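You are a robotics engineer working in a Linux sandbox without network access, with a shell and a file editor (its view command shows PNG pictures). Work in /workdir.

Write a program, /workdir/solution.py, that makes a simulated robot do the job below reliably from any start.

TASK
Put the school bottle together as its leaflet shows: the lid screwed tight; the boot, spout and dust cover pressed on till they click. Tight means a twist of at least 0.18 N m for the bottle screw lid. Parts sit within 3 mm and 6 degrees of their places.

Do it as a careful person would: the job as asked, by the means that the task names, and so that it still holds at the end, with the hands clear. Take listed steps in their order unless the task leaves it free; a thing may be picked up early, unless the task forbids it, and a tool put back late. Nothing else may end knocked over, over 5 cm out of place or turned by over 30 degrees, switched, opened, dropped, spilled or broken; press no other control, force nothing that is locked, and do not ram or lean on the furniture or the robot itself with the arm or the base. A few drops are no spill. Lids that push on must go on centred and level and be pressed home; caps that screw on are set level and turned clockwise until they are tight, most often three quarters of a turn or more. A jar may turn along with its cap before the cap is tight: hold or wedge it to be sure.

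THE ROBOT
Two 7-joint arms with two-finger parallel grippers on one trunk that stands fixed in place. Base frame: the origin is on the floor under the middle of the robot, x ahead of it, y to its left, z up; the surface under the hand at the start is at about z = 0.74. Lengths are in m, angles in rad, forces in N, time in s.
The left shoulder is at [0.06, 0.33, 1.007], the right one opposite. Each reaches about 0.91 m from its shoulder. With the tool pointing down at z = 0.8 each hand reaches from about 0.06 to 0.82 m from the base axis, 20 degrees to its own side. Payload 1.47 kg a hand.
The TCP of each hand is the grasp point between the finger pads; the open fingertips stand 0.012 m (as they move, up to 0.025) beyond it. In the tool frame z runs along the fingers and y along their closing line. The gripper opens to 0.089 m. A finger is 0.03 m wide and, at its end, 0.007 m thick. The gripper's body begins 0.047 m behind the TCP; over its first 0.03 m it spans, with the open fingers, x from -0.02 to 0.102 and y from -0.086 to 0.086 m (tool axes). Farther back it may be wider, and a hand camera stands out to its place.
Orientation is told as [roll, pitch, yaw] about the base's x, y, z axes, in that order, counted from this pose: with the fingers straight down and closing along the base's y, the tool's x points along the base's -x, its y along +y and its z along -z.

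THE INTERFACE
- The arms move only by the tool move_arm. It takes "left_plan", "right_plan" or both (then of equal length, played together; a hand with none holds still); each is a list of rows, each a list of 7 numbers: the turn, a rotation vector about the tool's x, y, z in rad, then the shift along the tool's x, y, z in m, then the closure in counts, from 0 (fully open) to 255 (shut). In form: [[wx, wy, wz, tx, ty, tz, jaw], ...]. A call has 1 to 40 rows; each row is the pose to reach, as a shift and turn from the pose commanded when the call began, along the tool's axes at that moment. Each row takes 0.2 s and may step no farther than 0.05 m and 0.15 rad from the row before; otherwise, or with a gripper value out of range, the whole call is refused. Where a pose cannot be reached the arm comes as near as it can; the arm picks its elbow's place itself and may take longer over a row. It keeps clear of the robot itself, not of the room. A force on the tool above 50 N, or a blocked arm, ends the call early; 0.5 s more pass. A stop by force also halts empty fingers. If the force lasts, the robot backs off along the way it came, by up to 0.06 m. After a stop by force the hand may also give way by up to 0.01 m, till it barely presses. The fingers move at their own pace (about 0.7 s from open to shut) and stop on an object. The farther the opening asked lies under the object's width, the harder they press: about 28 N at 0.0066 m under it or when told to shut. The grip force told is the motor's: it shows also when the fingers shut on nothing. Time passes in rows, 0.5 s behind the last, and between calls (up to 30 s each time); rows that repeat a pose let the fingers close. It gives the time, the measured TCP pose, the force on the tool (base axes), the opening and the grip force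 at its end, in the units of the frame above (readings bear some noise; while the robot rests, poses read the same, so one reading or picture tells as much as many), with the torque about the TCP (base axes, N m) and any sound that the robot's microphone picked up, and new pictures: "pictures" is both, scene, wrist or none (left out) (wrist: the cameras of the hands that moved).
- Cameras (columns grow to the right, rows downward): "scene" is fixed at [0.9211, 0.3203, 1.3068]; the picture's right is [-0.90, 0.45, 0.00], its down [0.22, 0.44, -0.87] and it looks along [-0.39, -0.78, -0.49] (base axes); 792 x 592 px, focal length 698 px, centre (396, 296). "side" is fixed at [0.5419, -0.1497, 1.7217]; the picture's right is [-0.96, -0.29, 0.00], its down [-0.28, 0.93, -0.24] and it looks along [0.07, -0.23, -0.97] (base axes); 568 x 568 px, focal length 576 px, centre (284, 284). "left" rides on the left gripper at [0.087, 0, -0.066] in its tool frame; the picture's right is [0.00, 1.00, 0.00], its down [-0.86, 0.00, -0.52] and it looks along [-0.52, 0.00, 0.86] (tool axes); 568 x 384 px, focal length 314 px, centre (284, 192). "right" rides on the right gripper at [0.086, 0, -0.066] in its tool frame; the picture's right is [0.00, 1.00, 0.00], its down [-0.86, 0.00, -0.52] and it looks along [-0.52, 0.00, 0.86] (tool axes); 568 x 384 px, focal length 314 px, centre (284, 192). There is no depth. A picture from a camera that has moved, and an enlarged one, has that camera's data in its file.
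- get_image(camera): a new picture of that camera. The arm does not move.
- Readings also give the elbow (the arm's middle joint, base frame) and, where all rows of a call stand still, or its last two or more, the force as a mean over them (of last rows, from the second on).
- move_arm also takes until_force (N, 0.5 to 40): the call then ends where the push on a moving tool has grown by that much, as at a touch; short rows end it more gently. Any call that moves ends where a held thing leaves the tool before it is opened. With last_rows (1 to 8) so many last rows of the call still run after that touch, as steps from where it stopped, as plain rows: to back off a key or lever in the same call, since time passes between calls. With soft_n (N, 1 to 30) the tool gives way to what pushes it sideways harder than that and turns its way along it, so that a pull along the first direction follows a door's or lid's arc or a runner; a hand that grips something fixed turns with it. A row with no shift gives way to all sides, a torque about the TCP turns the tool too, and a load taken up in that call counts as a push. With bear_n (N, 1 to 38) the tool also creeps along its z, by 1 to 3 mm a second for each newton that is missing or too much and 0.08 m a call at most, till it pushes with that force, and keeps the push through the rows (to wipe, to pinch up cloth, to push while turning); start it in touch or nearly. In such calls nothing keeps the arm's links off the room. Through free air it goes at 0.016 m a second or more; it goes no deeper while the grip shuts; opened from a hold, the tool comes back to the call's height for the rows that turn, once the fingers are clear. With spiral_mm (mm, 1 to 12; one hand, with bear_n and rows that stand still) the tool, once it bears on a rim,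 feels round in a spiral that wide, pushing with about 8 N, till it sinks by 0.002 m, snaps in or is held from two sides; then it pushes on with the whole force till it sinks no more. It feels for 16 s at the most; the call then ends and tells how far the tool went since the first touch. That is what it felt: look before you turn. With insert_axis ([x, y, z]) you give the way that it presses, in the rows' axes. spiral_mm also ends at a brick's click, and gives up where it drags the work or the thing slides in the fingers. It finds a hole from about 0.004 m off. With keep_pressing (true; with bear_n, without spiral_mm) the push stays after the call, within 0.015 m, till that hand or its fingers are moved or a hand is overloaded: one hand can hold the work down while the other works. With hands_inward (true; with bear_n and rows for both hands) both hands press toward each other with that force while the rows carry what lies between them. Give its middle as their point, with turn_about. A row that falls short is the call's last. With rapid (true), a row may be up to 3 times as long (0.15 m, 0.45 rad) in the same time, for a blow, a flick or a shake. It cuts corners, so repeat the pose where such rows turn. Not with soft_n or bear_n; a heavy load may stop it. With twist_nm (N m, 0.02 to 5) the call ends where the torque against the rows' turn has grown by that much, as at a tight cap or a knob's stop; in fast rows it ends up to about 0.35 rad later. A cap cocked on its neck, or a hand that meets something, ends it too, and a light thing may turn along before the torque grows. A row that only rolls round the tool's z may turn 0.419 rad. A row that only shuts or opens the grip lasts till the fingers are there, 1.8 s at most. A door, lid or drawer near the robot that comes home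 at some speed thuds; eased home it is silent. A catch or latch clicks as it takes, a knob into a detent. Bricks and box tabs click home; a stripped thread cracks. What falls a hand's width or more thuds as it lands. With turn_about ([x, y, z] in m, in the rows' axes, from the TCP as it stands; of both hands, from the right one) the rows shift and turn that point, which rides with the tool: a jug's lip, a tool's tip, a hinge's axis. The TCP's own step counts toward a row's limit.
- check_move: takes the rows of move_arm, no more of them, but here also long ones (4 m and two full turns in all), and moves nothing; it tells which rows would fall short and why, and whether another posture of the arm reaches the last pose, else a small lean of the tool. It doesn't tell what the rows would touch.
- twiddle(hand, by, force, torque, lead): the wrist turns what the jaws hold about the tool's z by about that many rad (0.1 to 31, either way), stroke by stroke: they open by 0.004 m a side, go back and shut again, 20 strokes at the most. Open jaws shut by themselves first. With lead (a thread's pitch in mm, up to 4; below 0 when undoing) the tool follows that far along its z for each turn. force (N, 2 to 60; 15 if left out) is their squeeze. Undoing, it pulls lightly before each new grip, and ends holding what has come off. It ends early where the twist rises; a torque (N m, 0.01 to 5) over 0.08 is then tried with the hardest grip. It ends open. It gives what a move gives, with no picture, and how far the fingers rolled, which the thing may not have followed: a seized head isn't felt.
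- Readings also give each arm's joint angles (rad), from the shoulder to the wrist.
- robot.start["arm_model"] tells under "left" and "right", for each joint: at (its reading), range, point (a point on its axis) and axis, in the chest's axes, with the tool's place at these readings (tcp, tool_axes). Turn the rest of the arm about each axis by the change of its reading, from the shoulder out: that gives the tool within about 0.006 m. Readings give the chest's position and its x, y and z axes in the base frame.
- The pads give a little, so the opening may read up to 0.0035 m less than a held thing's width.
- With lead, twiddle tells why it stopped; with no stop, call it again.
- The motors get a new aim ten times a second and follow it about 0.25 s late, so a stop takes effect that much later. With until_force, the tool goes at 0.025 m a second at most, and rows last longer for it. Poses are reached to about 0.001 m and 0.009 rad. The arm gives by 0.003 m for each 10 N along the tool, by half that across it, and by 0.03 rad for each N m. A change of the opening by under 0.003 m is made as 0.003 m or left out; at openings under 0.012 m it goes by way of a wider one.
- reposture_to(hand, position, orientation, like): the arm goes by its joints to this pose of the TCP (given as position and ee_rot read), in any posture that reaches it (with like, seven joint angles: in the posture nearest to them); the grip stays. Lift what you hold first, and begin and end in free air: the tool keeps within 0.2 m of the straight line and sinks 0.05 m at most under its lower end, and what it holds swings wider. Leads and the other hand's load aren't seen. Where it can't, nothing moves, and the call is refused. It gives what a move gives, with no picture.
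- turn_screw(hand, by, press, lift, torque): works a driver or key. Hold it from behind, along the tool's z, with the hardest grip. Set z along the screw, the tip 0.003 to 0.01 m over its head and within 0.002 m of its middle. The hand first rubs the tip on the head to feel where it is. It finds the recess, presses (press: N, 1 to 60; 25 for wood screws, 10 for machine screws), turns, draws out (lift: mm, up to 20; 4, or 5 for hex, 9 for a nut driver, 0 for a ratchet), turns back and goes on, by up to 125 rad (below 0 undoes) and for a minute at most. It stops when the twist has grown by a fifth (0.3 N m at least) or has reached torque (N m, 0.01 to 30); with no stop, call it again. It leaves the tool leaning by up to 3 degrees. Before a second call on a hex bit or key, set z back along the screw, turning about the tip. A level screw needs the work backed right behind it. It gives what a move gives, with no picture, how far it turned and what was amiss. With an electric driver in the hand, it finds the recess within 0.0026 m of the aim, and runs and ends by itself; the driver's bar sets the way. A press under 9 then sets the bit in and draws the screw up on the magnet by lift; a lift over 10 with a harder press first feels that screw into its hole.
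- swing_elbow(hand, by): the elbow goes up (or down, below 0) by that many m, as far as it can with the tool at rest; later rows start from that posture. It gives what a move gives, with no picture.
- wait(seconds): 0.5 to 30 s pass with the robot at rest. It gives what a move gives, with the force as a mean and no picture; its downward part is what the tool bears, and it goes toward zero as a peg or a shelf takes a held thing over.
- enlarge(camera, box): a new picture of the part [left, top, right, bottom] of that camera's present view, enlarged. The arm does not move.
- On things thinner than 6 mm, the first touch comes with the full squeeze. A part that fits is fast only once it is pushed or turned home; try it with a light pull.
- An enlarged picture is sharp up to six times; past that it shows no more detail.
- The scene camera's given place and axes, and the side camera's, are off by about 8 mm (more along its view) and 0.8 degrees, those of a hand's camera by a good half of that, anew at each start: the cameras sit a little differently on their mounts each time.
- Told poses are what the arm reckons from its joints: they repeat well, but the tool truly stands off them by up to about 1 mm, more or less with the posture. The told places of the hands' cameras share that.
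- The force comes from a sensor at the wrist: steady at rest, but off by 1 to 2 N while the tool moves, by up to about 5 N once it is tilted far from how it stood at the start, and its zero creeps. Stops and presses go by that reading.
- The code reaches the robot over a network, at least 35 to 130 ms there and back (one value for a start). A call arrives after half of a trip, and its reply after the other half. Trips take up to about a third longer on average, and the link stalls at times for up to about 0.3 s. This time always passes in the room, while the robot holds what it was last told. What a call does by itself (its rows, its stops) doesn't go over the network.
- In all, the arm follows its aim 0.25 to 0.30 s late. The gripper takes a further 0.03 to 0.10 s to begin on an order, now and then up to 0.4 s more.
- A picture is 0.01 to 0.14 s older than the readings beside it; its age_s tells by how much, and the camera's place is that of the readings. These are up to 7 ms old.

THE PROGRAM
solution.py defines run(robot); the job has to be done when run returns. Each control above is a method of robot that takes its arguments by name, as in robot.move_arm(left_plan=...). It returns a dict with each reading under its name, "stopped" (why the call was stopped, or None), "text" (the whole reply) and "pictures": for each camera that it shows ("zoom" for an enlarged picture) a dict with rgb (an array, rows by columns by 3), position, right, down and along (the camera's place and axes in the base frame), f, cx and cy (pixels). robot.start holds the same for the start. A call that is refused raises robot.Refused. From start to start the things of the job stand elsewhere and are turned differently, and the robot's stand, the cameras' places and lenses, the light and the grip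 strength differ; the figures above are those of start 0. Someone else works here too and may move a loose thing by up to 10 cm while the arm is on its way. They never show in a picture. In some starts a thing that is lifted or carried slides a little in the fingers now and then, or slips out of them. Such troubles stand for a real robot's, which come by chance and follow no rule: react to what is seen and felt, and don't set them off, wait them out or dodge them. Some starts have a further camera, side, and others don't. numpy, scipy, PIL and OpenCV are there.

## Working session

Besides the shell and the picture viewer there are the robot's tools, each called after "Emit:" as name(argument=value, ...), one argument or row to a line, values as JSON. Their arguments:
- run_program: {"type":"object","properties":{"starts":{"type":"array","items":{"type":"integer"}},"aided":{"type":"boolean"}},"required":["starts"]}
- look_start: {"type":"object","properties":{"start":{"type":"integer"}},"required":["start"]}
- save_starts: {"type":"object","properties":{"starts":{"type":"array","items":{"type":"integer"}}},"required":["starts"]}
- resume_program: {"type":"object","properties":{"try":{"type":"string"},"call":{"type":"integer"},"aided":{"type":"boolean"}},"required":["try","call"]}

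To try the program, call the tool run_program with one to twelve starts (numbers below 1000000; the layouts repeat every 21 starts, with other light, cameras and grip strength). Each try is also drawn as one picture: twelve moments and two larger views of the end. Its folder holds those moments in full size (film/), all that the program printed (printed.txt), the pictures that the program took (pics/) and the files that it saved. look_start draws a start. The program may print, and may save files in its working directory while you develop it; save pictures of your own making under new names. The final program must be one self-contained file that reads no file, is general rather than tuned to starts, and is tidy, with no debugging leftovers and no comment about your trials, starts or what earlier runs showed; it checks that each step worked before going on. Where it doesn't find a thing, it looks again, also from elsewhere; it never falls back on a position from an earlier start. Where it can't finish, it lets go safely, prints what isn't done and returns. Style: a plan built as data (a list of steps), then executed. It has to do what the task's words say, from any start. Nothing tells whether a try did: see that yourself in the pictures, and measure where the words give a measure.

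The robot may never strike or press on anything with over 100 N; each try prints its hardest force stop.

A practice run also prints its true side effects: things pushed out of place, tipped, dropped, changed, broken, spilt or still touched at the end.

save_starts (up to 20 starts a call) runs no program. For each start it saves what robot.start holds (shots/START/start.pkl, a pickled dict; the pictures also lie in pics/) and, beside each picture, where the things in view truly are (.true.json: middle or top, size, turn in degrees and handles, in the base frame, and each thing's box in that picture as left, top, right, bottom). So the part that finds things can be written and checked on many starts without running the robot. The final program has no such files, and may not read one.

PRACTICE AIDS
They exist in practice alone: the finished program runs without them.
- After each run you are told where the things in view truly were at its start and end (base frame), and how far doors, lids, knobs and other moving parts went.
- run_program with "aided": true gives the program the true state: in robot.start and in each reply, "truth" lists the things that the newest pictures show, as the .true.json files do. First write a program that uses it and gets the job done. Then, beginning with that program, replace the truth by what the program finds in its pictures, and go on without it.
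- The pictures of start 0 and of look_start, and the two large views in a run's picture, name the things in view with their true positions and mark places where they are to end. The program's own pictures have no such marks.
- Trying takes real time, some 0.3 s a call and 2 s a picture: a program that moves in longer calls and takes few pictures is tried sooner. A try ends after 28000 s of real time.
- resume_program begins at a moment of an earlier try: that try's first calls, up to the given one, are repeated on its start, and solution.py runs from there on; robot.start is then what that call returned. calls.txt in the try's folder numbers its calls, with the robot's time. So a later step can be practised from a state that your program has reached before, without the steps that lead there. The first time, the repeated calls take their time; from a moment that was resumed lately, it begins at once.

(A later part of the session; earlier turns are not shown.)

View /workdir/dev/m0.png

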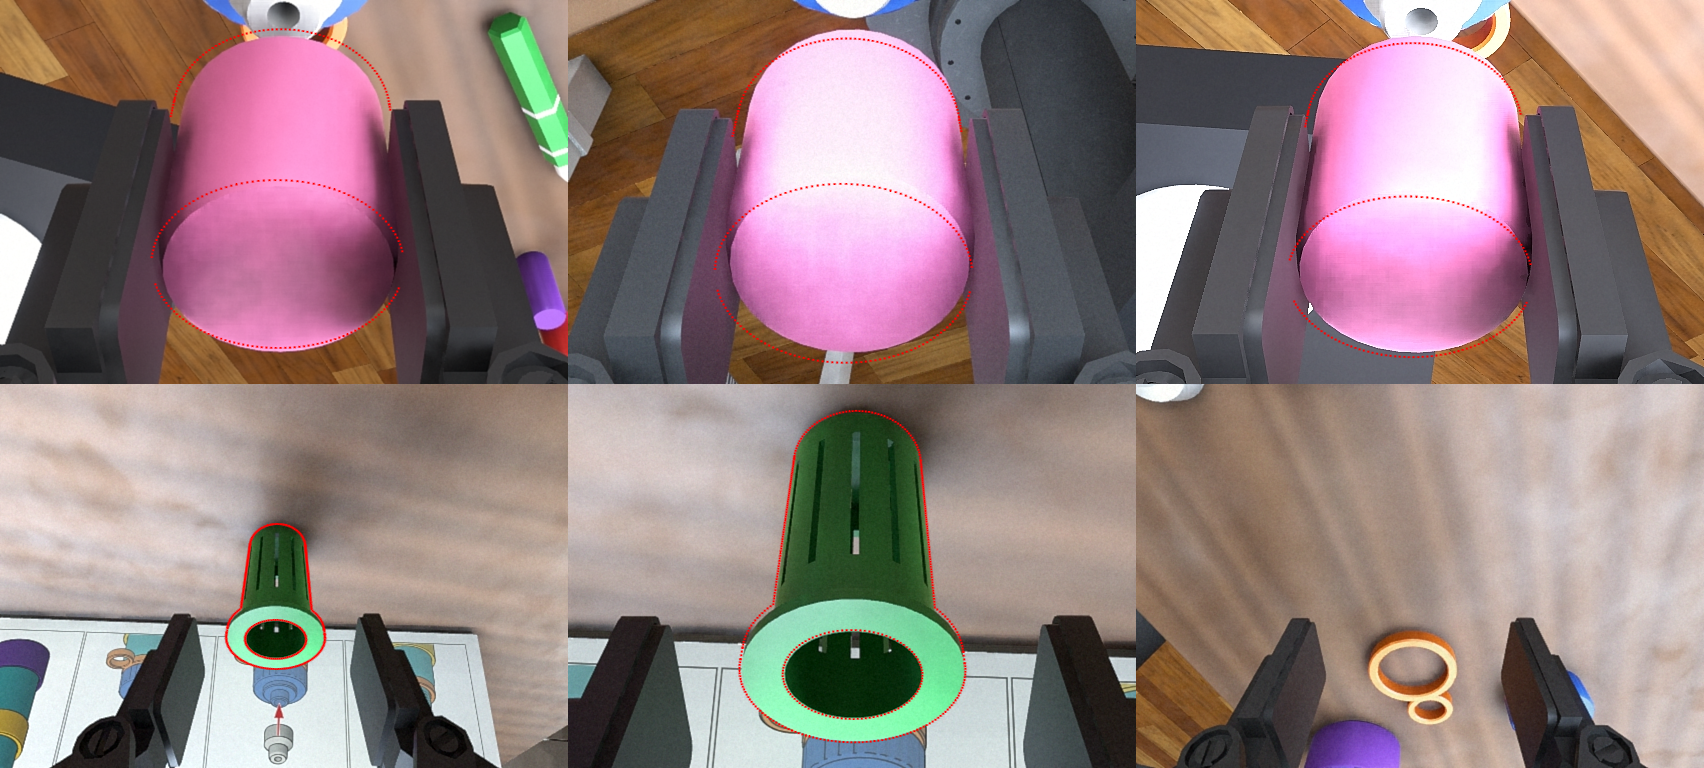

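```bash
cd /workdir; ls; wc -l src/*.py dev/hook.py; cat dev/build.sh; cat src/10_geo.py src/20_parts.py
```

```text
dev
pics
runs
shots
solution.py
src
start0
  187 src/10_geo.py
   84 src/20_parts.py
  341 src/30_view.py
  153 src/40_arm.py
  207 src/50_bench.py
  604 src/60_job.py
   65 dev/hook.py
 1641 total
#!/bin/bash
# build.sh | build.sh final | build.sh RUN CALL [step text]
cd /workdir
if [ "$1" = final ]; then cat src/*.py | grep -vE '^\s*log\(' > solution.py; else cat src/*.py dev/hook.py > solution.py; fi
if [ -n "$2" ]; then python - "$@" >> solution.py <<'F'
import sys,glob,pickle,zlib,base64
s=pickle.load(open(glob.glob('runs/%s*/states.pkl'%sys.argv[1])[0],'rb'))[int(sys.argv[2])]
if len(sys.argv)>3: s['text']=sys.argv[3]
s['start']['pictures']['right']['rgb']=s['start']['pictures']['right']['rgb']*0
print('\nimport zlib,base64\n_RESUME=_pk.loads(zlib.decompress(base64.b64decode(%r)))'%base64.b64encode(zlib.compress(pickle.dumps(s))))
F
fi
python -c "import ast;ast.parse(open('solution.py').read())" && wc -lc solution.py
import copy
import itertools
import re
from dataclasses import dataclass
from functools import cached_property, partial

import cv2
import numpy as np
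from scipy.ndimage import map_coordinates
from scipy.spatial.transform import Rotation

MM = 0.001
UP = np.array([0.0, 0.0, 1.0])


# ---------------------------------------------------------------- geometry

def unit(v):
    return v / np.maximum(np.linalg.norm(v, axis=-1, keepdims=True), 1e-12)


def turn(vector):
    return Rotation.from_rotvec(vector).as_matrix()


def turn_vector(matrix):
    return Rotation.from_matrix(matrix).as_rotvec()


def turn_between(a, b):
    """The shortest rotation that takes direction a to direction b."""
    axis = np.cross(a, b)
    return turn(unit(axis) * np.arctan2(np.linalg.norm(axis), a @ b))


def heading(angle):
    return np.array([np.cos(angle), np.sin(angle), 0.0])


def bearing(v):
    return np.arctan2(v[1], v[0])


def flat(v):
    return v * np.array([1.0, 1.0, 0.0])


def ramp(x, low, high):
    return np.clip((x - low) / (high - low), 0, 1)


def wrap(angle):
    return (angle + np.pi) % (2 * np.pi) - np.pi


class Pose:
    def __init__(self, p=(0, 0, 0), R=np.eye(3)):
        self.p, self.R = np.array(p, float), np.array(R, float)

    def __mul__(self, other):
        return Pose(self.p + self.R @ other.p, self.R @ other.R)

    def __add__(self, shift):
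        return Pose(self.p + shift, self.R)

    def inverse(self):
        return Pose(-self.R.T @ self.p, self.R.T)

    def apply(self, points):
        return np.asarray(points) @ self.R.T + self.p

    def local(self, points):
        return (np.asarray(points) - self.p) @ self.R

    def turned(self, rotation, centre):
        return Pose(centre + rotation @ (self.p - centre), rotation @ self.R)

    @property
    def axis(self):
        return self.R[:, 2]

    @property
    def lean(self):
        return np.arccos(np.clip(self.R[2, 2], -1, 1))


class Lathe:
    """A solid of revolution, from its (radius, height) outline in mm."""

    def __init__(self, outline, creases=(), offset=0.0):
        self.outline = np.array(outline, float) * MM
        self.creases = creases
        self.centre = np.array([offset * MM, 0.0, 0.0])
        radius, height = self.outline.max(0)
        self.bounds = Box((-radius - MM, radius + MM), (-radius - MM, radius + MM), (-MM, height + MM))

    def moved(self, pose):
        """The solid, carried along by an upright pose."""
        solid = copy.copy(self)
        solid.centre = pose.apply(self.centre)
        return solid

    def hit(self, eye, rays):
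        """The multiple of each ray at which it first meets the solid."""
        o = eye - self.centre
        result = self.bounds.hit(o, rays)
        near = np.isfinite(result)
        if not near.any():
            return result
        rays = rays[near]
        a, step = self.outline[:-1], np.diff(self.outline, axis=0)
        nr, nz = step[:, 1], -step[:, 0]
        dx, dy, dz = rays[:, :1], rays[:, 1:2], rays[:, 2:]
        e = nr * a[:, 0] + nz * (a[:, 1] - o[2])
        qa = nr ** 2 * (dx ** 2 + dy ** 2) - (nz * dz) ** 2
        qb = nr ** 2 * (o[0] * dx + o[1] * dy) + e * nz * dz
        qc = nr ** 2 * (o[0] ** 2 + o[1] ** 2) - e ** 2
        level = np.abs(nr) < 1e-9
        first = np.full(len(rays), np.inf)
        with np.errstate(all="ignore"):
            root = np.sqrt(qb * qb - qa * qc)
            for sign in (-1, 1):
                t = np.where(level, (a[:, 1] - o[2]) / dz, (-qb + sign * root) / qa)
                s = np.where(level, (a[:, 0] - np.hypot(o[0] + t * dx, o[1] + t * dy)) / nz,
                             (o[2] + t * dz - a[:, 1]) / nr)
                first = np.minimum(first, np.where((s >= 0) & (s <= 1) & (t > 0), t, np.inf).min(1))
        result[near] = first
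        return result

    def lines(self, eye, spacing):
        """Points, tangents and crease flags of the lines that can show as edges."""
        o = eye - self.centre
        found = []
        for k, ((r, z), (dr, dz)) in enumerate(zip(self.outline, np.diff(self.outline, axis=0))):
            if r > 0:
                angles = np.linspace(0, 2 * np.pi, max(12, int(2 * np.pi * r / spacing)), endpoint=False)
                c, s, one = np.cos(angles), np.sin(angles), np.ones_like(angles)
                found.append(np.c_[r * c, r * s, z * one, -s, c, 0 * one, one * (k in self.creases)])
            if abs(dz) > 1e-9:
                graze = (dz * r - dr * (z - o[2])) / (dz * max(np.hypot(o[0], o[1]), 1e-9))
                count = int(np.hypot(dr, dz) / spacing)
                for sign in (-1, 1) if abs(graze) < 1 and count else ():
                    out = heading(bearing(o) + sign * np.arccos(graze))
                    along = dr * out + dz * UP
                    points = r * out + z * UP + (np.arange(count)[:, None] + 0.5) / count * along
                    found.append(np.c_[points, np.tile(along, (count, 1)), np.zeros(count)])
        found = np.vstack(found)
        return found[:, :3] + self.centre, found[:, 3:6], found[:, 6] > 0

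    def surface(self, spacing):
        points = []
        for a, b in zip(self.outline, self.outline[1:]):
            for r, z in np.linspace(a, b, 1 + int(np.linalg.norm(b - a) / spacing), endpoint=False):
                angles = np.linspace(0, 2 * np.pi, max(1, int(2 * np.pi * r / spacing)), endpoint=False)
                points.append(np.c_[r * np.cos(angles), r * np.sin(angles), np.full(len(angles), z)])
        return np.vstack(points) + self.centre


class Box:
    def __init__(self, x, y, z):
        self.low, self.high = np.sort(np.array([x, y, z], float), axis=1).T

    def hit(self, eye, rays):
        with np.errstate(all="ignore"):
            a, b = (self.low - eye) / rays, (self.high - eye) / rays
        enter, leave = np.minimum(a, b).max(1), np.maximum(a, b).min(1)
        return np.where((enter < leave) & (enter > 0), enter, np.inf)

    def distance(self, points):
        gap = np.maximum(self.low - points, points - self.high)
        return np.linalg.norm(np.maximum(gap, 0), axis=-1) + np.minimum(gap.max(-1), 0)

    def surface(self, spacing):
        ticks = [np.linspace(a, b, 2 + int((b - a) / spacing)) for a, b in zip(self.low, self.high)]
        points = np.array(list(itertools.product(*ticks)))
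        return points[self.distance(points) > -1e-9]


def first_hit(bodies, eye, rays):
    """The multiple of each ray at which it first meets one of the (solids, pose) bodies."""
    first = np.full(len(rays), np.inf)
    for solids, pose in bodies:
        for solid in solids:
            first = np.minimum(first, solid.hit(pose.local(eye), rays @ pose.R))
    return first


# ---------------------------------------------------------------- the parts

@dataclass(eq=False)
class Part:
    """A part of the bottle. Its frame has z along its axis and the origin in the middle of its foot."""
    name: str
    solids: list
    hue: float          # degrees; None for white
    width: float = 0.0  # where the fingers take it
    tip: float = 0.0    # height of the fingertips over its foot
    leans: tuple = ()   # degrees at which it can rest when it has fallen over
    waist: float = 0.0  # the height at which the fingers take it when it has fallen over
    entry: float = 0.0  # height of its foot over the table where it could first touch the parts before it
    seat: float = 0.0   # the same once it is home
    play: float = 0.0   # how far it can shift sideways once it is home
    short: float = 0.0  # how far over its seat it rests till it is pressed or screwed
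    rim: float = 0.0    # the opening at which the fingertips can push on its top

    def __post_init__(self):
        self.members, self.firm = {self: Pose()}, self.solids
        self.cloud = np.vstack([solid.surface(4 * MM) for solid in self.solids])
        self.height = self.cloud[:, 2].max()
        self.middle = self.height / 2 * UP
        self.size = np.linalg.norm(self.cloud - self.middle, axis=1).max()
        self.girth = 2 * self.cloud[np.abs(self.cloud[:, 2] - self.waist) < 3 * MM, 0].max()

    def plus(self, part, pose):
        """This part with another one on it, as one body. Only its firm solids tell where it is."""
        added = [solid.moved(pose) for solid in part.solids]
        both = Part("assembled bottle", self.solids + added, BOTTLE.hue, width=0.0498, tip=0.112)
        both.members, both.under = {**self.members, part: pose}, self
        both.firm = self.firm + ([] if part.play > MM else added)
        return both

    def resting(self, lean, spin, place):
        """The pose that touches the level of `place` with its middle over it."""
        R = turn(spin * UP) @ turn([0, lean, 0])
        return Pose(place - flat(R @ self.middle) - (self.cloud @ R[2]).min() * UP, R)


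def ring(inner, outer, height, bevel, offset=0.0):
    return Lathe([(inner + bevel, 0), (outer - bevel, 0), (outer, bevel), (outer, height - bevel),
                  (outer - bevel, height), (inner + bevel, height), (inner, height - bevel),
                  (inner, bevel), (inner + bevel, 0)], (3, 6), offset)


BOOT = Part("boot",
            [Lathe([(0, 0), (29.4, 0), (31, 1.9), (30.9, 29.5), (30.4, 29.9), (28.4, 29.9), (27.3, 29.3),
                    (27.3, 4), (0, 4)], creases=(5,))],
            hue=272, width=0.062, tip=0.005, leans=(90, 180), waist=0.015)
BOTTLE = Part("bottle",
              [Lathe([(0, 0), (25, 0), (27, 3.2), (27, 70.3), (25, 70.3), (24.9, 120.5), (20.8, 125.9),
                      (16.6, 125.9), (16.6, 135.2), (18.7, 136), (18.7, 146), (18, 147), (16.1, 147),
                      (16.1, 120), (0, 120)], creases=(12,))],
              hue=184, width=0.0374, tip=0.128, leans=(90,), waist=0.095,
              entry=0.030, seat=0.004, short=0.0012, rim=0.027)
BAND = Part("grip band", [ring(25.4, 29.3, 21.8, 0.8)],
            hue=56, width=0.0586, tip=0.012, leans=(90,), waist=0.011,
            entry=0.151, seat=0.0743, play=0.0005, rim=0.052)
LOOP = Part("carry loop", [ring(19.4, 24.5, 7.6, 0.6), ring(10, 14.5, 7.6, 0.6, offset=34)],
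            hue=33, width=0.049, tip=0.002, entry=0.151, seat=0.1299, play=0.0028, rim=0.04)
BASKET = Part("fruit basket",
              [Lathe([(0, 0), (12.7, 0), (14.46, 2.1), (14.46, 59.4), (18.4, 59.4), (18.4, 62.5), (11.4, 62.5),
                      (11.4, 2), (0, 2)], creases=(6,))],
              hue=132, width=0.0368, tip=0.057, leans=(86, 180), waist=0.03,
              entry=0.151, seat=0.0916, play=0.0016, rim=0.02)
LID = Part("lid",
           [Lathe([(20, 0), (23.5, 0), (23.9, 0.5), (23.9, 15.8), (23, 16.6), (14.8, 16.6), (14.8, 21), (14, 21.9),
                   (7.9, 21.9), (7.9, 28.4), (7, 29.3), (4.9, 29.3), (4.9, 14), (20, 14), (20, 0)], creases=(0, 11))],
           hue=216, width=0.0478, tip=0.004, leans=(90, 142, 180), waist=0.01,
           entry=0.154, seat=0.140, short=0.006)
SPOUT = Part("spout",
             [Lathe([(8.9, 0), (12, 0), (12, 10.6), (7.5, 14.2), (7.5, 21.6), (6.6, 23), (2.9, 23), (2.9, 8.5),
                     (8.9, 8.5), (8.9, 0)], creases=(0, 6))],
             hue=None, width=0.024, tip=0.003, leans=(90, 109, 180), waist=0.007,
             entry=0.1693, seat=0.162, short=0.0016)
COVER = Part("dust cover",
             [Lathe([(0, 30), (16.1, 30), (16.1, 0), (18.7, 0), (18.7, 27), (17.2, 31.5), (10, 33.3), (0, 33.4)],
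                    creases=(2, 3, 5))],
             hue=322, width=0.0374, tip=0.012, leans=(90, 180), waist=0.017,
             entry=0.185, seat=0.157, short=0.001)
PARTS = [BOOT, BOTTLE, BAND, LOOP, BASKET, LID, COVER, SPOUT]
```

```bash
cd /workdir; cat src/30_view.py
```

```text
# ---------------------------------------------------------------- pictures

# How far a fit may shift (m) and turn (rad) a part.
ON_TABLE = (0.01, 0.01, 1e-5, 1e-4, 1e-4, 0.3)
ON_BOTTLE = (0.005, 0.005, 0.005, 0.1, 0.1, 0.3)
STILL_IN_HAND = (0.0003, 0.001, 1e-5, 0.01, 1e-4, 0.1)
SLID_IN_HAND = (0.005, 0.001, 0.005, 0.02, 0.2, 0.2)


def chroma(logs):
    r, g, b = np.moveaxis(logs, -1, 0)
    return r - (g + b) / 2 + 0.866j * (g - b)


class Camera:
    """What is learnt about a camera: how it sits on its mount, and its colour cast."""
    WOOD = 0.21 + 0.10j

    def __init__(self, name):
        self.name, self.mount, self.cast = name, np.zeros(6), 0j

    def balance(self, views):
        """Take the cast from the table, which fills most of the views."""
        colours = np.concatenate([chroma(np.log(view.smooth[::4, ::4] + 8)).ravel() for view in views])
        usual = self.WOOD
        for radius in (0.2, 0.15, 0.12):
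            near = colours[np.abs(colours - usual) < radius]
            usual = near.mean() if len(near) else usual
        self.cast = usual - self.WOOD


class View:
    """A picture with its camera's place, and the bodies that ride in front of the camera."""

    def __init__(self, picture, camera, screens=()):
        self.rgb = np.asarray(picture["rgb"])
        self.smooth = cv2.GaussianBlur(self.rgb.astype(np.float32), (0, 0), 0.8)
        self.told = Pose(picture["position"], np.array([picture[k] for k in ("right", "down", "along")]).T)
        self.f, self.centre = picture["f"], np.array([picture["cx"], picture["cy"]]) - 0.5
        self.size = np.array(self.rgb.shape[1::-1])
        self.camera, self.screens, self.colours = camera, list(screens), {}

    @property
    def pose(self):
        return self.told * Pose(self.camera.mount[:3], turn(self.camera.mount[3:]))

    def project(self, points):
        q = self.pose.local(points)
        return self.centre + self.f * q[..., :2] / np.maximum(q[..., 2:], 1e-4)

    def rays(self, pixels):
        xy = (np.atleast_2d(pixels) - self.centre) / self.f
        return np.c_[xy, np.ones(len(xy))] @ self.pose.R.T

    def on_level(self, pixels, z):
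        eye, rays = self.pose.p, self.rays(pixels)
        return eye + rays * ((z - eye[2]) / np.minimum(rays[:, 2:], -1e-3))

    def scale(self, point):
        """Pixels per metre at a point."""
        return self.f / max(self.pose.local(point)[2], 0.01)

    def contains(self, pixels, margin=0):
        return np.all((pixels >= margin) & (pixels <= self.size - 1 - margin), axis=-1)

    def sees(self, points, screens=()):
        eye = self.pose.p
        return self.contains(self.project(points), 2) & (first_hit([*self.screens, *screens], eye, points - eye) > 0.99)

    @cached_property
    def tones(self):
        """The hue (degrees) and saturation of each pixel."""
        colour = chroma(np.log(self.smooth + 8)) - self.camera.cast
        return np.angle(colour, deg=True), np.abs(colour)

    @cached_property
    def wood(self):
        hue, saturation = self.tones
        return (hue > -10) & (hue < 55) & (saturation > 0.06) & (self.smooth.max(2) > 45)

    @cached_property
    def table(self):
        return self.wood & (self.tones[1] < 0.48)

    @cached_property
    def against_table(self):
        """How much brighter, warmer and yellower each pixel is than the table around it."""
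        logs = np.log(self.smooth + 8)
        usual = np.median(logs[self.table] if self.table.any() else logs.reshape(-1, 3), axis=0)
        small = cv2.resize(np.where(self.table[..., None], logs, usual), None, fx=0.25, fy=0.25)
        ground = cv2.medianBlur((small * 45).astype(np.uint8), 21).astype(np.float32) / 45
        r, g, b = (logs - cv2.resize(ground, tuple(self.size))).transpose(2, 0, 1)
        return g, r - b, g - b

    @cached_property
    def glare(self):
        """How much each pixel looks like a face that the light has bleached."""
        return (ramp(self.against_table[0], 0.15, 0.3) * ramp(self.tones[1], 0.4, 0.25)).astype(np.float32)

    def colour(self, part):
        """How much each pixel has the colour of the part, from 0 to 1."""
        if part not in self.colours:
            hue, saturation = self.tones
            bright, warm, yellow = self.against_table
            if part.hue is None:
                like = ramp(0.15 * bright - warm, 0.1, 0.2) * ramp(saturation, 0.22, 0.14) * ramp(bright, -0.9, -0.6)
            else:
                like = ramp(np.abs(np.degrees(wrap(np.radians(hue - part.hue)))), 26, 14) * ramp(saturation, 0.06, 0.16)
                if 0 < part.hue < 90:
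                    clipped = ramp(self.smooth[..., 0], 240, 250) * ramp(np.abs(hue - 52), 22, 14)
                    like = np.maximum(like * ramp(bright + 1.1 * warm, 0.18, 0.36),
                                      clipped * ramp(yellow, 0.03, 0.07) * ramp(bright, 0.03, 0.1))
            self.colours[part] = like.astype(np.float32)
        return self.colours[part]


def match(view, part, pose, reach, screens=()):
    """Slide the part's silhouette over its colour: best shift in px, score and the share in sight."""
    eye, middle = view.pose.p, pose.apply(part.middle)
    corners = view.project(pose.apply(part.cloud))
    low, high = corners.min(0), corners.max(0)
    if np.any(high < 0) or np.any(low > view.size) or np.any(high - low > 3 * view.size):
        return np.zeros(2), 0.0, 0.0
    cell = max(1.0, np.sqrt(np.prod(high - low)) / 36)
    slack = 1 + int(reach * view.scale(middle) / cell)
    grid = np.stack(np.meshgrid(*(np.arange(a - (slack + 4) * cell, b + (slack + 5) * cell, cell)
                                  for a, b in zip(low, high))), -1)
    core = grid[slack:-slack, slack:-slack]
    depths = np.array([first_hit([(member.solids, pose * place)], eye, view.rays(core.reshape(-1, 2)))
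                       for member, place in part.members.items()]).reshape(-1, *core.shape[:2])
    inside = np.isfinite(depths.min(0)).astype(np.float32)
    around = cv2.dilate(inside, cv2.getStructuringElement(cv2.MORPH_ELLIPSE, (7, 7))) - inside
    depth = first_hit([*view.screens, *screens], eye, view.rays(grid.reshape(-1, 2))).reshape(grid.shape[:2])
    clear = (view.contains(grid) & (depth > view.pose.local(middle)[2])).astype(np.float32)

    def sampled(image):
        return clear * cv2.remap(image, grid.astype(np.float32), None, cv2.INTER_LINEAR)

    def mean(images, masks):
        total = sum(cv2.matchTemplate(image, mask, cv2.TM_CCORR) for image, mask in zip(images, masks))
        return total / max(np.sum(masks), 1)

    masks = [inside * (depths.argmin(0) == k) for k in range(len(depths))]
    likes = [sampled(view.colour(member)) for member in part.members]
    glares = np.maximum(likes, 0.8 * sampled(view.glare))
    share = mean([clear], [inside])
    filled = np.minimum(mean(glares, masks), 5 * mean(likes, masks)) / np.maximum(share, 0.4)
    score = filled - mean([glares.max(0)], [around]) / np.maximum(mean([clear], [around]), 0.4)
    row, column = np.unravel_index(score.argmax(), score.shape)
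    return (np.array([column, row]) - slack) * cell, score[row, column], share[row, column]


def slide_to_match(view, part, pose, reach, screens=()):
    """Shift a pose on the level until its silhouette covers the part's colour."""
    score = 0.0
    for span in (reach, reach / 3):
        middle = pose.apply(part.middle)
        shift, score, _ = match(view, part, pose, span, screens)
        pose = pose + (view.on_level(view.project(middle) + shift, middle[2])[0] - middle)
    return pose, score


def coverage(view, part, pose, screens=(), least=0.15):
    """The share of what should show of a part that has its colour; None if less than `least` of it is in sight."""
    eye, facing, likes, glares = view.pose.p, 0, [], []
    for member, place in part.members.items():
        points = (pose * place).apply(member.cloud)
        points = points[first_hit([(part.solids, pose)], eye, points - eye) > 0.99]
        column, row = view.project(points[view.sees(points, screens)]).round().astype(int).T
        facing += len(points)
        likes.extend(view.colour(member)[row, column])
        glares.extend(view.glare[row, column])
    if len(likes) <= least * facing:
        return None
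    return min(np.maximum(likes, glares).mean(), 5 * np.mean(likes))


def blobs(view, part, level):
    """The places on the table of patches that have the part's colour and about its size."""
    mask = cv2.morphologyEx((view.colour(part) > 0.5).astype(np.uint8), cv2.MORPH_CLOSE, np.ones((3, 3)))
    _, _, stats, centres = cv2.connectedComponentsWithStats(mask)
    found = []
    for (left, top, width, height, area), centre in zip(stats[1:], centres[1:]):
        if area >= 12:
            place = view.on_level(centre, level + part.middle[2])[0]
            size = part.size * view.scale(place)
            if area > 0.12 * size ** 2 and max(width, height) < 3.6 * size and np.linalg.norm(place[:2]) < 1.2:
                around = view.table[max(0, top - 10):top + height + 10, max(0, left - 10):left + width + 10].mean()
                found.append((around * min(area / size ** 2, 0.5), flat(place) + level * UP))
    return [place for _, place in sorted(found, key=lambda item: -item[0])[:5]]


def candidates(views, part, level, leans, screens=()):
    """Resting poses of a part with how well the views bear out each one's colour, best first."""
    found, tried = [], []
    for view in views:
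        for place in blobs(view, part, level):
            if any(np.linalg.norm(place - other) < 8 * MM for other in tried):
                continue
            tried.append(place)
            for lean in leans:
                spins = 16 if len(part.solids) > 1 or 0.1 < lean < 3 else 1
                slid = [slide_to_match(view, part, part.resting(lean, spin, place), part.size, screens)
                        for spin in np.arange(spins) * 2 * np.pi / spins]
                least = max(0.3, max(score for _, score in slid) - 0.1)
                for pose in (pose for pose, score in slid if score > least):
                    scores, shares = np.array([match(other, part, pose, 8 * MM, screens)[1:] for other in views]).T
                    weights = ramp(shares, 0.3, 0.8)
                    found.append((pose, scores @ weights / (weights.sum() + 0.4)))
    return sorted(found, key=lambda item: -item[1])


def find(views, part, level, leans, screens=()):
    """The resting pose that suits the part's colour and edges best, and a score from 0 to 1."""
    best = None, 0.0
    for pose, score in candidates(views, part, level, leans, screens)[:5]:
        pose, support = fit(views, part, pose, ON_TABLE, reach=4 * MM, screens=screens)
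        best = max(best, (pose, np.sqrt(max(score, 0) * support)), key=lambda item: item[1])
    return best


def tell_lie(views, closes, part, place, screens):
    """Try every way that a part can rest near a place: the pose whose edges the close views support best."""
    fits = []
    for lean in np.radians([0, *part.leans]):
        for spin in np.radians(np.arange(0, 360, 30)) if len(part.solids) > 1 or 0.1 < lean < 3 else [0]:
            pose = part.resting(lean, spin, place)
            pose = Pose(np.median([slide_to_match(view, part, pose, 0.015, screens)[0].p for view in views], axis=0), pose.R)
            fits.append(fit(views, part, pose, ON_TABLE, reach=4 * MM, screens=screens))
    lies = []
    for pose, _ in sorted(fits, key=lambda item: -item[1])[:8]:
        supports = [fit([close], part, pose, ON_TABLE, reach=1.5 * MM, screens=screens)[1] for close in closes]
        lies.append((pose, sum(supports) / max(len(closes), 2)))
    log("  lies", *["%d/%d:%.2f" % (np.degrees(q.lean), np.degrees(bearing(q.axis)), s) for q, s in lies])
    return max(lies, key=lambda item: item[1] + 0.05 * (item[0].lean < 0.2))


def contour(view, part, pose, screens):
    """The visible edge points of a part, and how a shift of each moves it across its edge (px per m)."""
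    camera, body = view.pose, [(part.solids, pose)]
    lines = [solid.lines(pose.local(camera.p), max(0.7 * MM, 1.5 / view.scale(pose.p))) for solid in part.firm]
    points, tangents, creases = (np.concatenate(column) for column in zip(*lines))
    points = pose.apply(points)
    rays = points - camera.p
    across = unit(np.cross(rays, tangents @ pose.R.T))
    one, other = (first_hit(body, camera.p, rays + sign * 2e-5 * across) for sign in (1, -1))
    near, far = np.minimum(one, other), np.maximum(one, other)
    keep = (near < 1.03) & ((far > 1.03) | creases & (near > 0.995))
    points, rays, across = points[keep], rays[keep], (across * np.where(one > other, 1, -1)[:, None])[keep]
    backed = creases[keep] | (far[keep] >= first_hit(screens, camera.p, rays))
    in_picture = (across @ camera.R)[:, :2]
    length = np.linalg.norm(in_picture, axis=1, keepdims=True)
    gradient = across / length * view.f / (rays @ camera.axis)[:, None]
    keep = backed & view.sees(points, screens) & view.sees(points + 0.5 * MM * across, screens)
    return points[keep], (in_picture / length)[keep], gradient[keep]


def measure_edges(view, part, pose, reach, screens=()):
    """For each contour point, the offset in px of the picture's edge, and a weight."""
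    points, normals, gradient = contour(view, part, pose, screens)
    reach = max(1.5, reach * view.scale(pose.apply(part.middle)))
    ticks = np.arange(-np.ceil(reach) - 2, np.ceil(reach) + 2.1, 0.5)
    xy = view.project(points)[:, None] + normals[:, None] * ticks[:, None]
    values = np.stack([map_coordinates(view.smooth[..., c], [xy[..., 1], xy[..., 0]], order=1, mode="nearest")
                       for c in range(3)], -1)
    change, ticks = np.linalg.norm(values[:, 2:] - values[:, :-2], axis=2), ticks[1:-1]
    best = np.clip((change * np.exp(-0.5 * (ticks / reach) ** 2)).argmax(1), 2, len(ticks) - 3)
    near = np.take_along_axis(change, best[:, None] + np.arange(-2, 3), 1)
    peak = near - near.min(1, keepdims=True) + 1e-6
    offset = ticks[best] + 0.5 * (peak @ np.arange(-2, 3)) / peak.sum(1)
    return points, gradient, offset, np.clip((near[:, 2] - 4) / 8, 0, 1)


def robust_solve(rows, values, weights, noise, prior, spread):
    """Least squares that discounts outliers, pulled toward `prior` with the given spreads."""
    x = np.zeros(len(prior))
    for _ in range(6):
        w = weights / (1 + ((values - rows @ x) / noise) ** 2) ** 2
        x = np.linalg.solve(rows.T @ (rows * w[:, None]) + np.diag(spread ** -2.0),
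                            rows.T @ (w * values) + prior * spread ** -2.0)
    return x


def fit(views, part, pose, spread, axes=np.eye(3), reach=2 * MM, screens=()):
    """Fit a part's edges. `spread` bounds three shifts and three turns along `axes`.

    Returns the pose and the share of the visible contour that an edge supports.
    """
    total, spread, support = np.zeros(6), np.array(spread, float), 0.0
    for span in np.geomspace(reach, 0.3 * MM, 6).repeat(2):
        centre, rows, values, weights, noise, close = pose.apply(part.middle), [], [], [], [], []
        for view in views:
            points, gradient, offset, weight = measure_edges(view, part, pose, span, screens)
            rows.append(np.c_[gradient @ axes, np.cross(points - centre, gradient) @ axes])
            values.append(offset)
            weights.append(0.2 * weight)
            noise.append(np.full(len(offset), max(1.0, span * view.scale(centre))))
            close.append(weight * (np.abs(offset) < max(0.8, 0.3 * MM * view.scale(centre))))
        if sum(map(len, values)) < 12:
            return pose, 0.0
        step = robust_solve(*map(np.concatenate, (rows, values, weights, noise)), -total, spread)
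        total += step
        pose = pose.turned(turn(axes @ step[3:]), centre) + axes @ step[:3]
        support = np.concatenate(close).mean()
    return pose, support


def fit_either(view, part, pose, narrow, wide, axes=np.eye(3), start=None, screens=()):
    """The narrow fit, unless the picture bears out the wide one clearly better."""
    first = fit([view], part, pose, narrow, axes, 1.5 * MM + part.play, screens)
    second = fit([view], part, start or pose, wide, axes, 1.5 * MM, screens)
    log("  either", *[x for q, s in (first, second) for x in ((q.p - pose.p) @ axes * 1e3, np.degrees(np.cross(pose.axis, q.axis)) @ axes, s)])
    return second if second[1] > first[1] + 0.1 else first


def calibrate(views, poses, shift, twist):
    """Refine the mounts of the cameras together with the places of the parts that they all show."""
    cameras, parts = list(dict.fromkeys(view.camera for view in views)), list(poses)
    first, before = 6 * len(cameras), np.concatenate([camera.mount for camera in cameras])
    spread = np.array(([shift] * 3 + [twist] * 3) * len(cameras) + [0.01, 0.01, 0.3] * len(parts))
    for span in np.geomspace(shift, shift / 8, 6).repeat(2):
        rows, values, weights, noise = [], [], [], []
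        for view, (k, part) in itertools.product(views, enumerate(parts)):
            pose, camera, c = poses[part], view.pose, 6 * cameras.index(view.camera)
            screens = [(other.solids, poses[other]) for other in parts if other is not part]
            points, gradient, offset, weight = measure_edges(view, part, pose, span, screens)
            block = np.zeros((len(points), len(spread)))
            block[:, c:c + 6] = -np.c_[gradient @ camera.R, np.cross(points - camera.p, gradient) @ camera.R]
            block[:, first + 3 * k:first + 3 * k + 3] = np.c_[gradient[:, :2], np.cross(points - pose.p, gradient)[:, 2]]
            rows.append(block)
            values.append(offset)
            weights.append(0.2 * weight)
            noise.append(np.full(len(offset), max(1.0, span * view.scale(pose.p))))
        prior = np.r_[before - np.concatenate([camera.mount for camera in cameras]), np.zeros(3 * len(parts))]
        step = robust_solve(*map(np.concatenate, (rows, values, weights, noise)), prior, spread)
        for camera, change in zip(cameras, step[:first].reshape(-1, 6)):
            camera.mount = camera.mount + change
        for part, (dx, dy, spin) in zip(parts, step[first:].reshape(-1, 3)):
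            poses[part] = poses[part].turned(turn(spin * UP), poses[part].p) + [dx, dy, 0]
```

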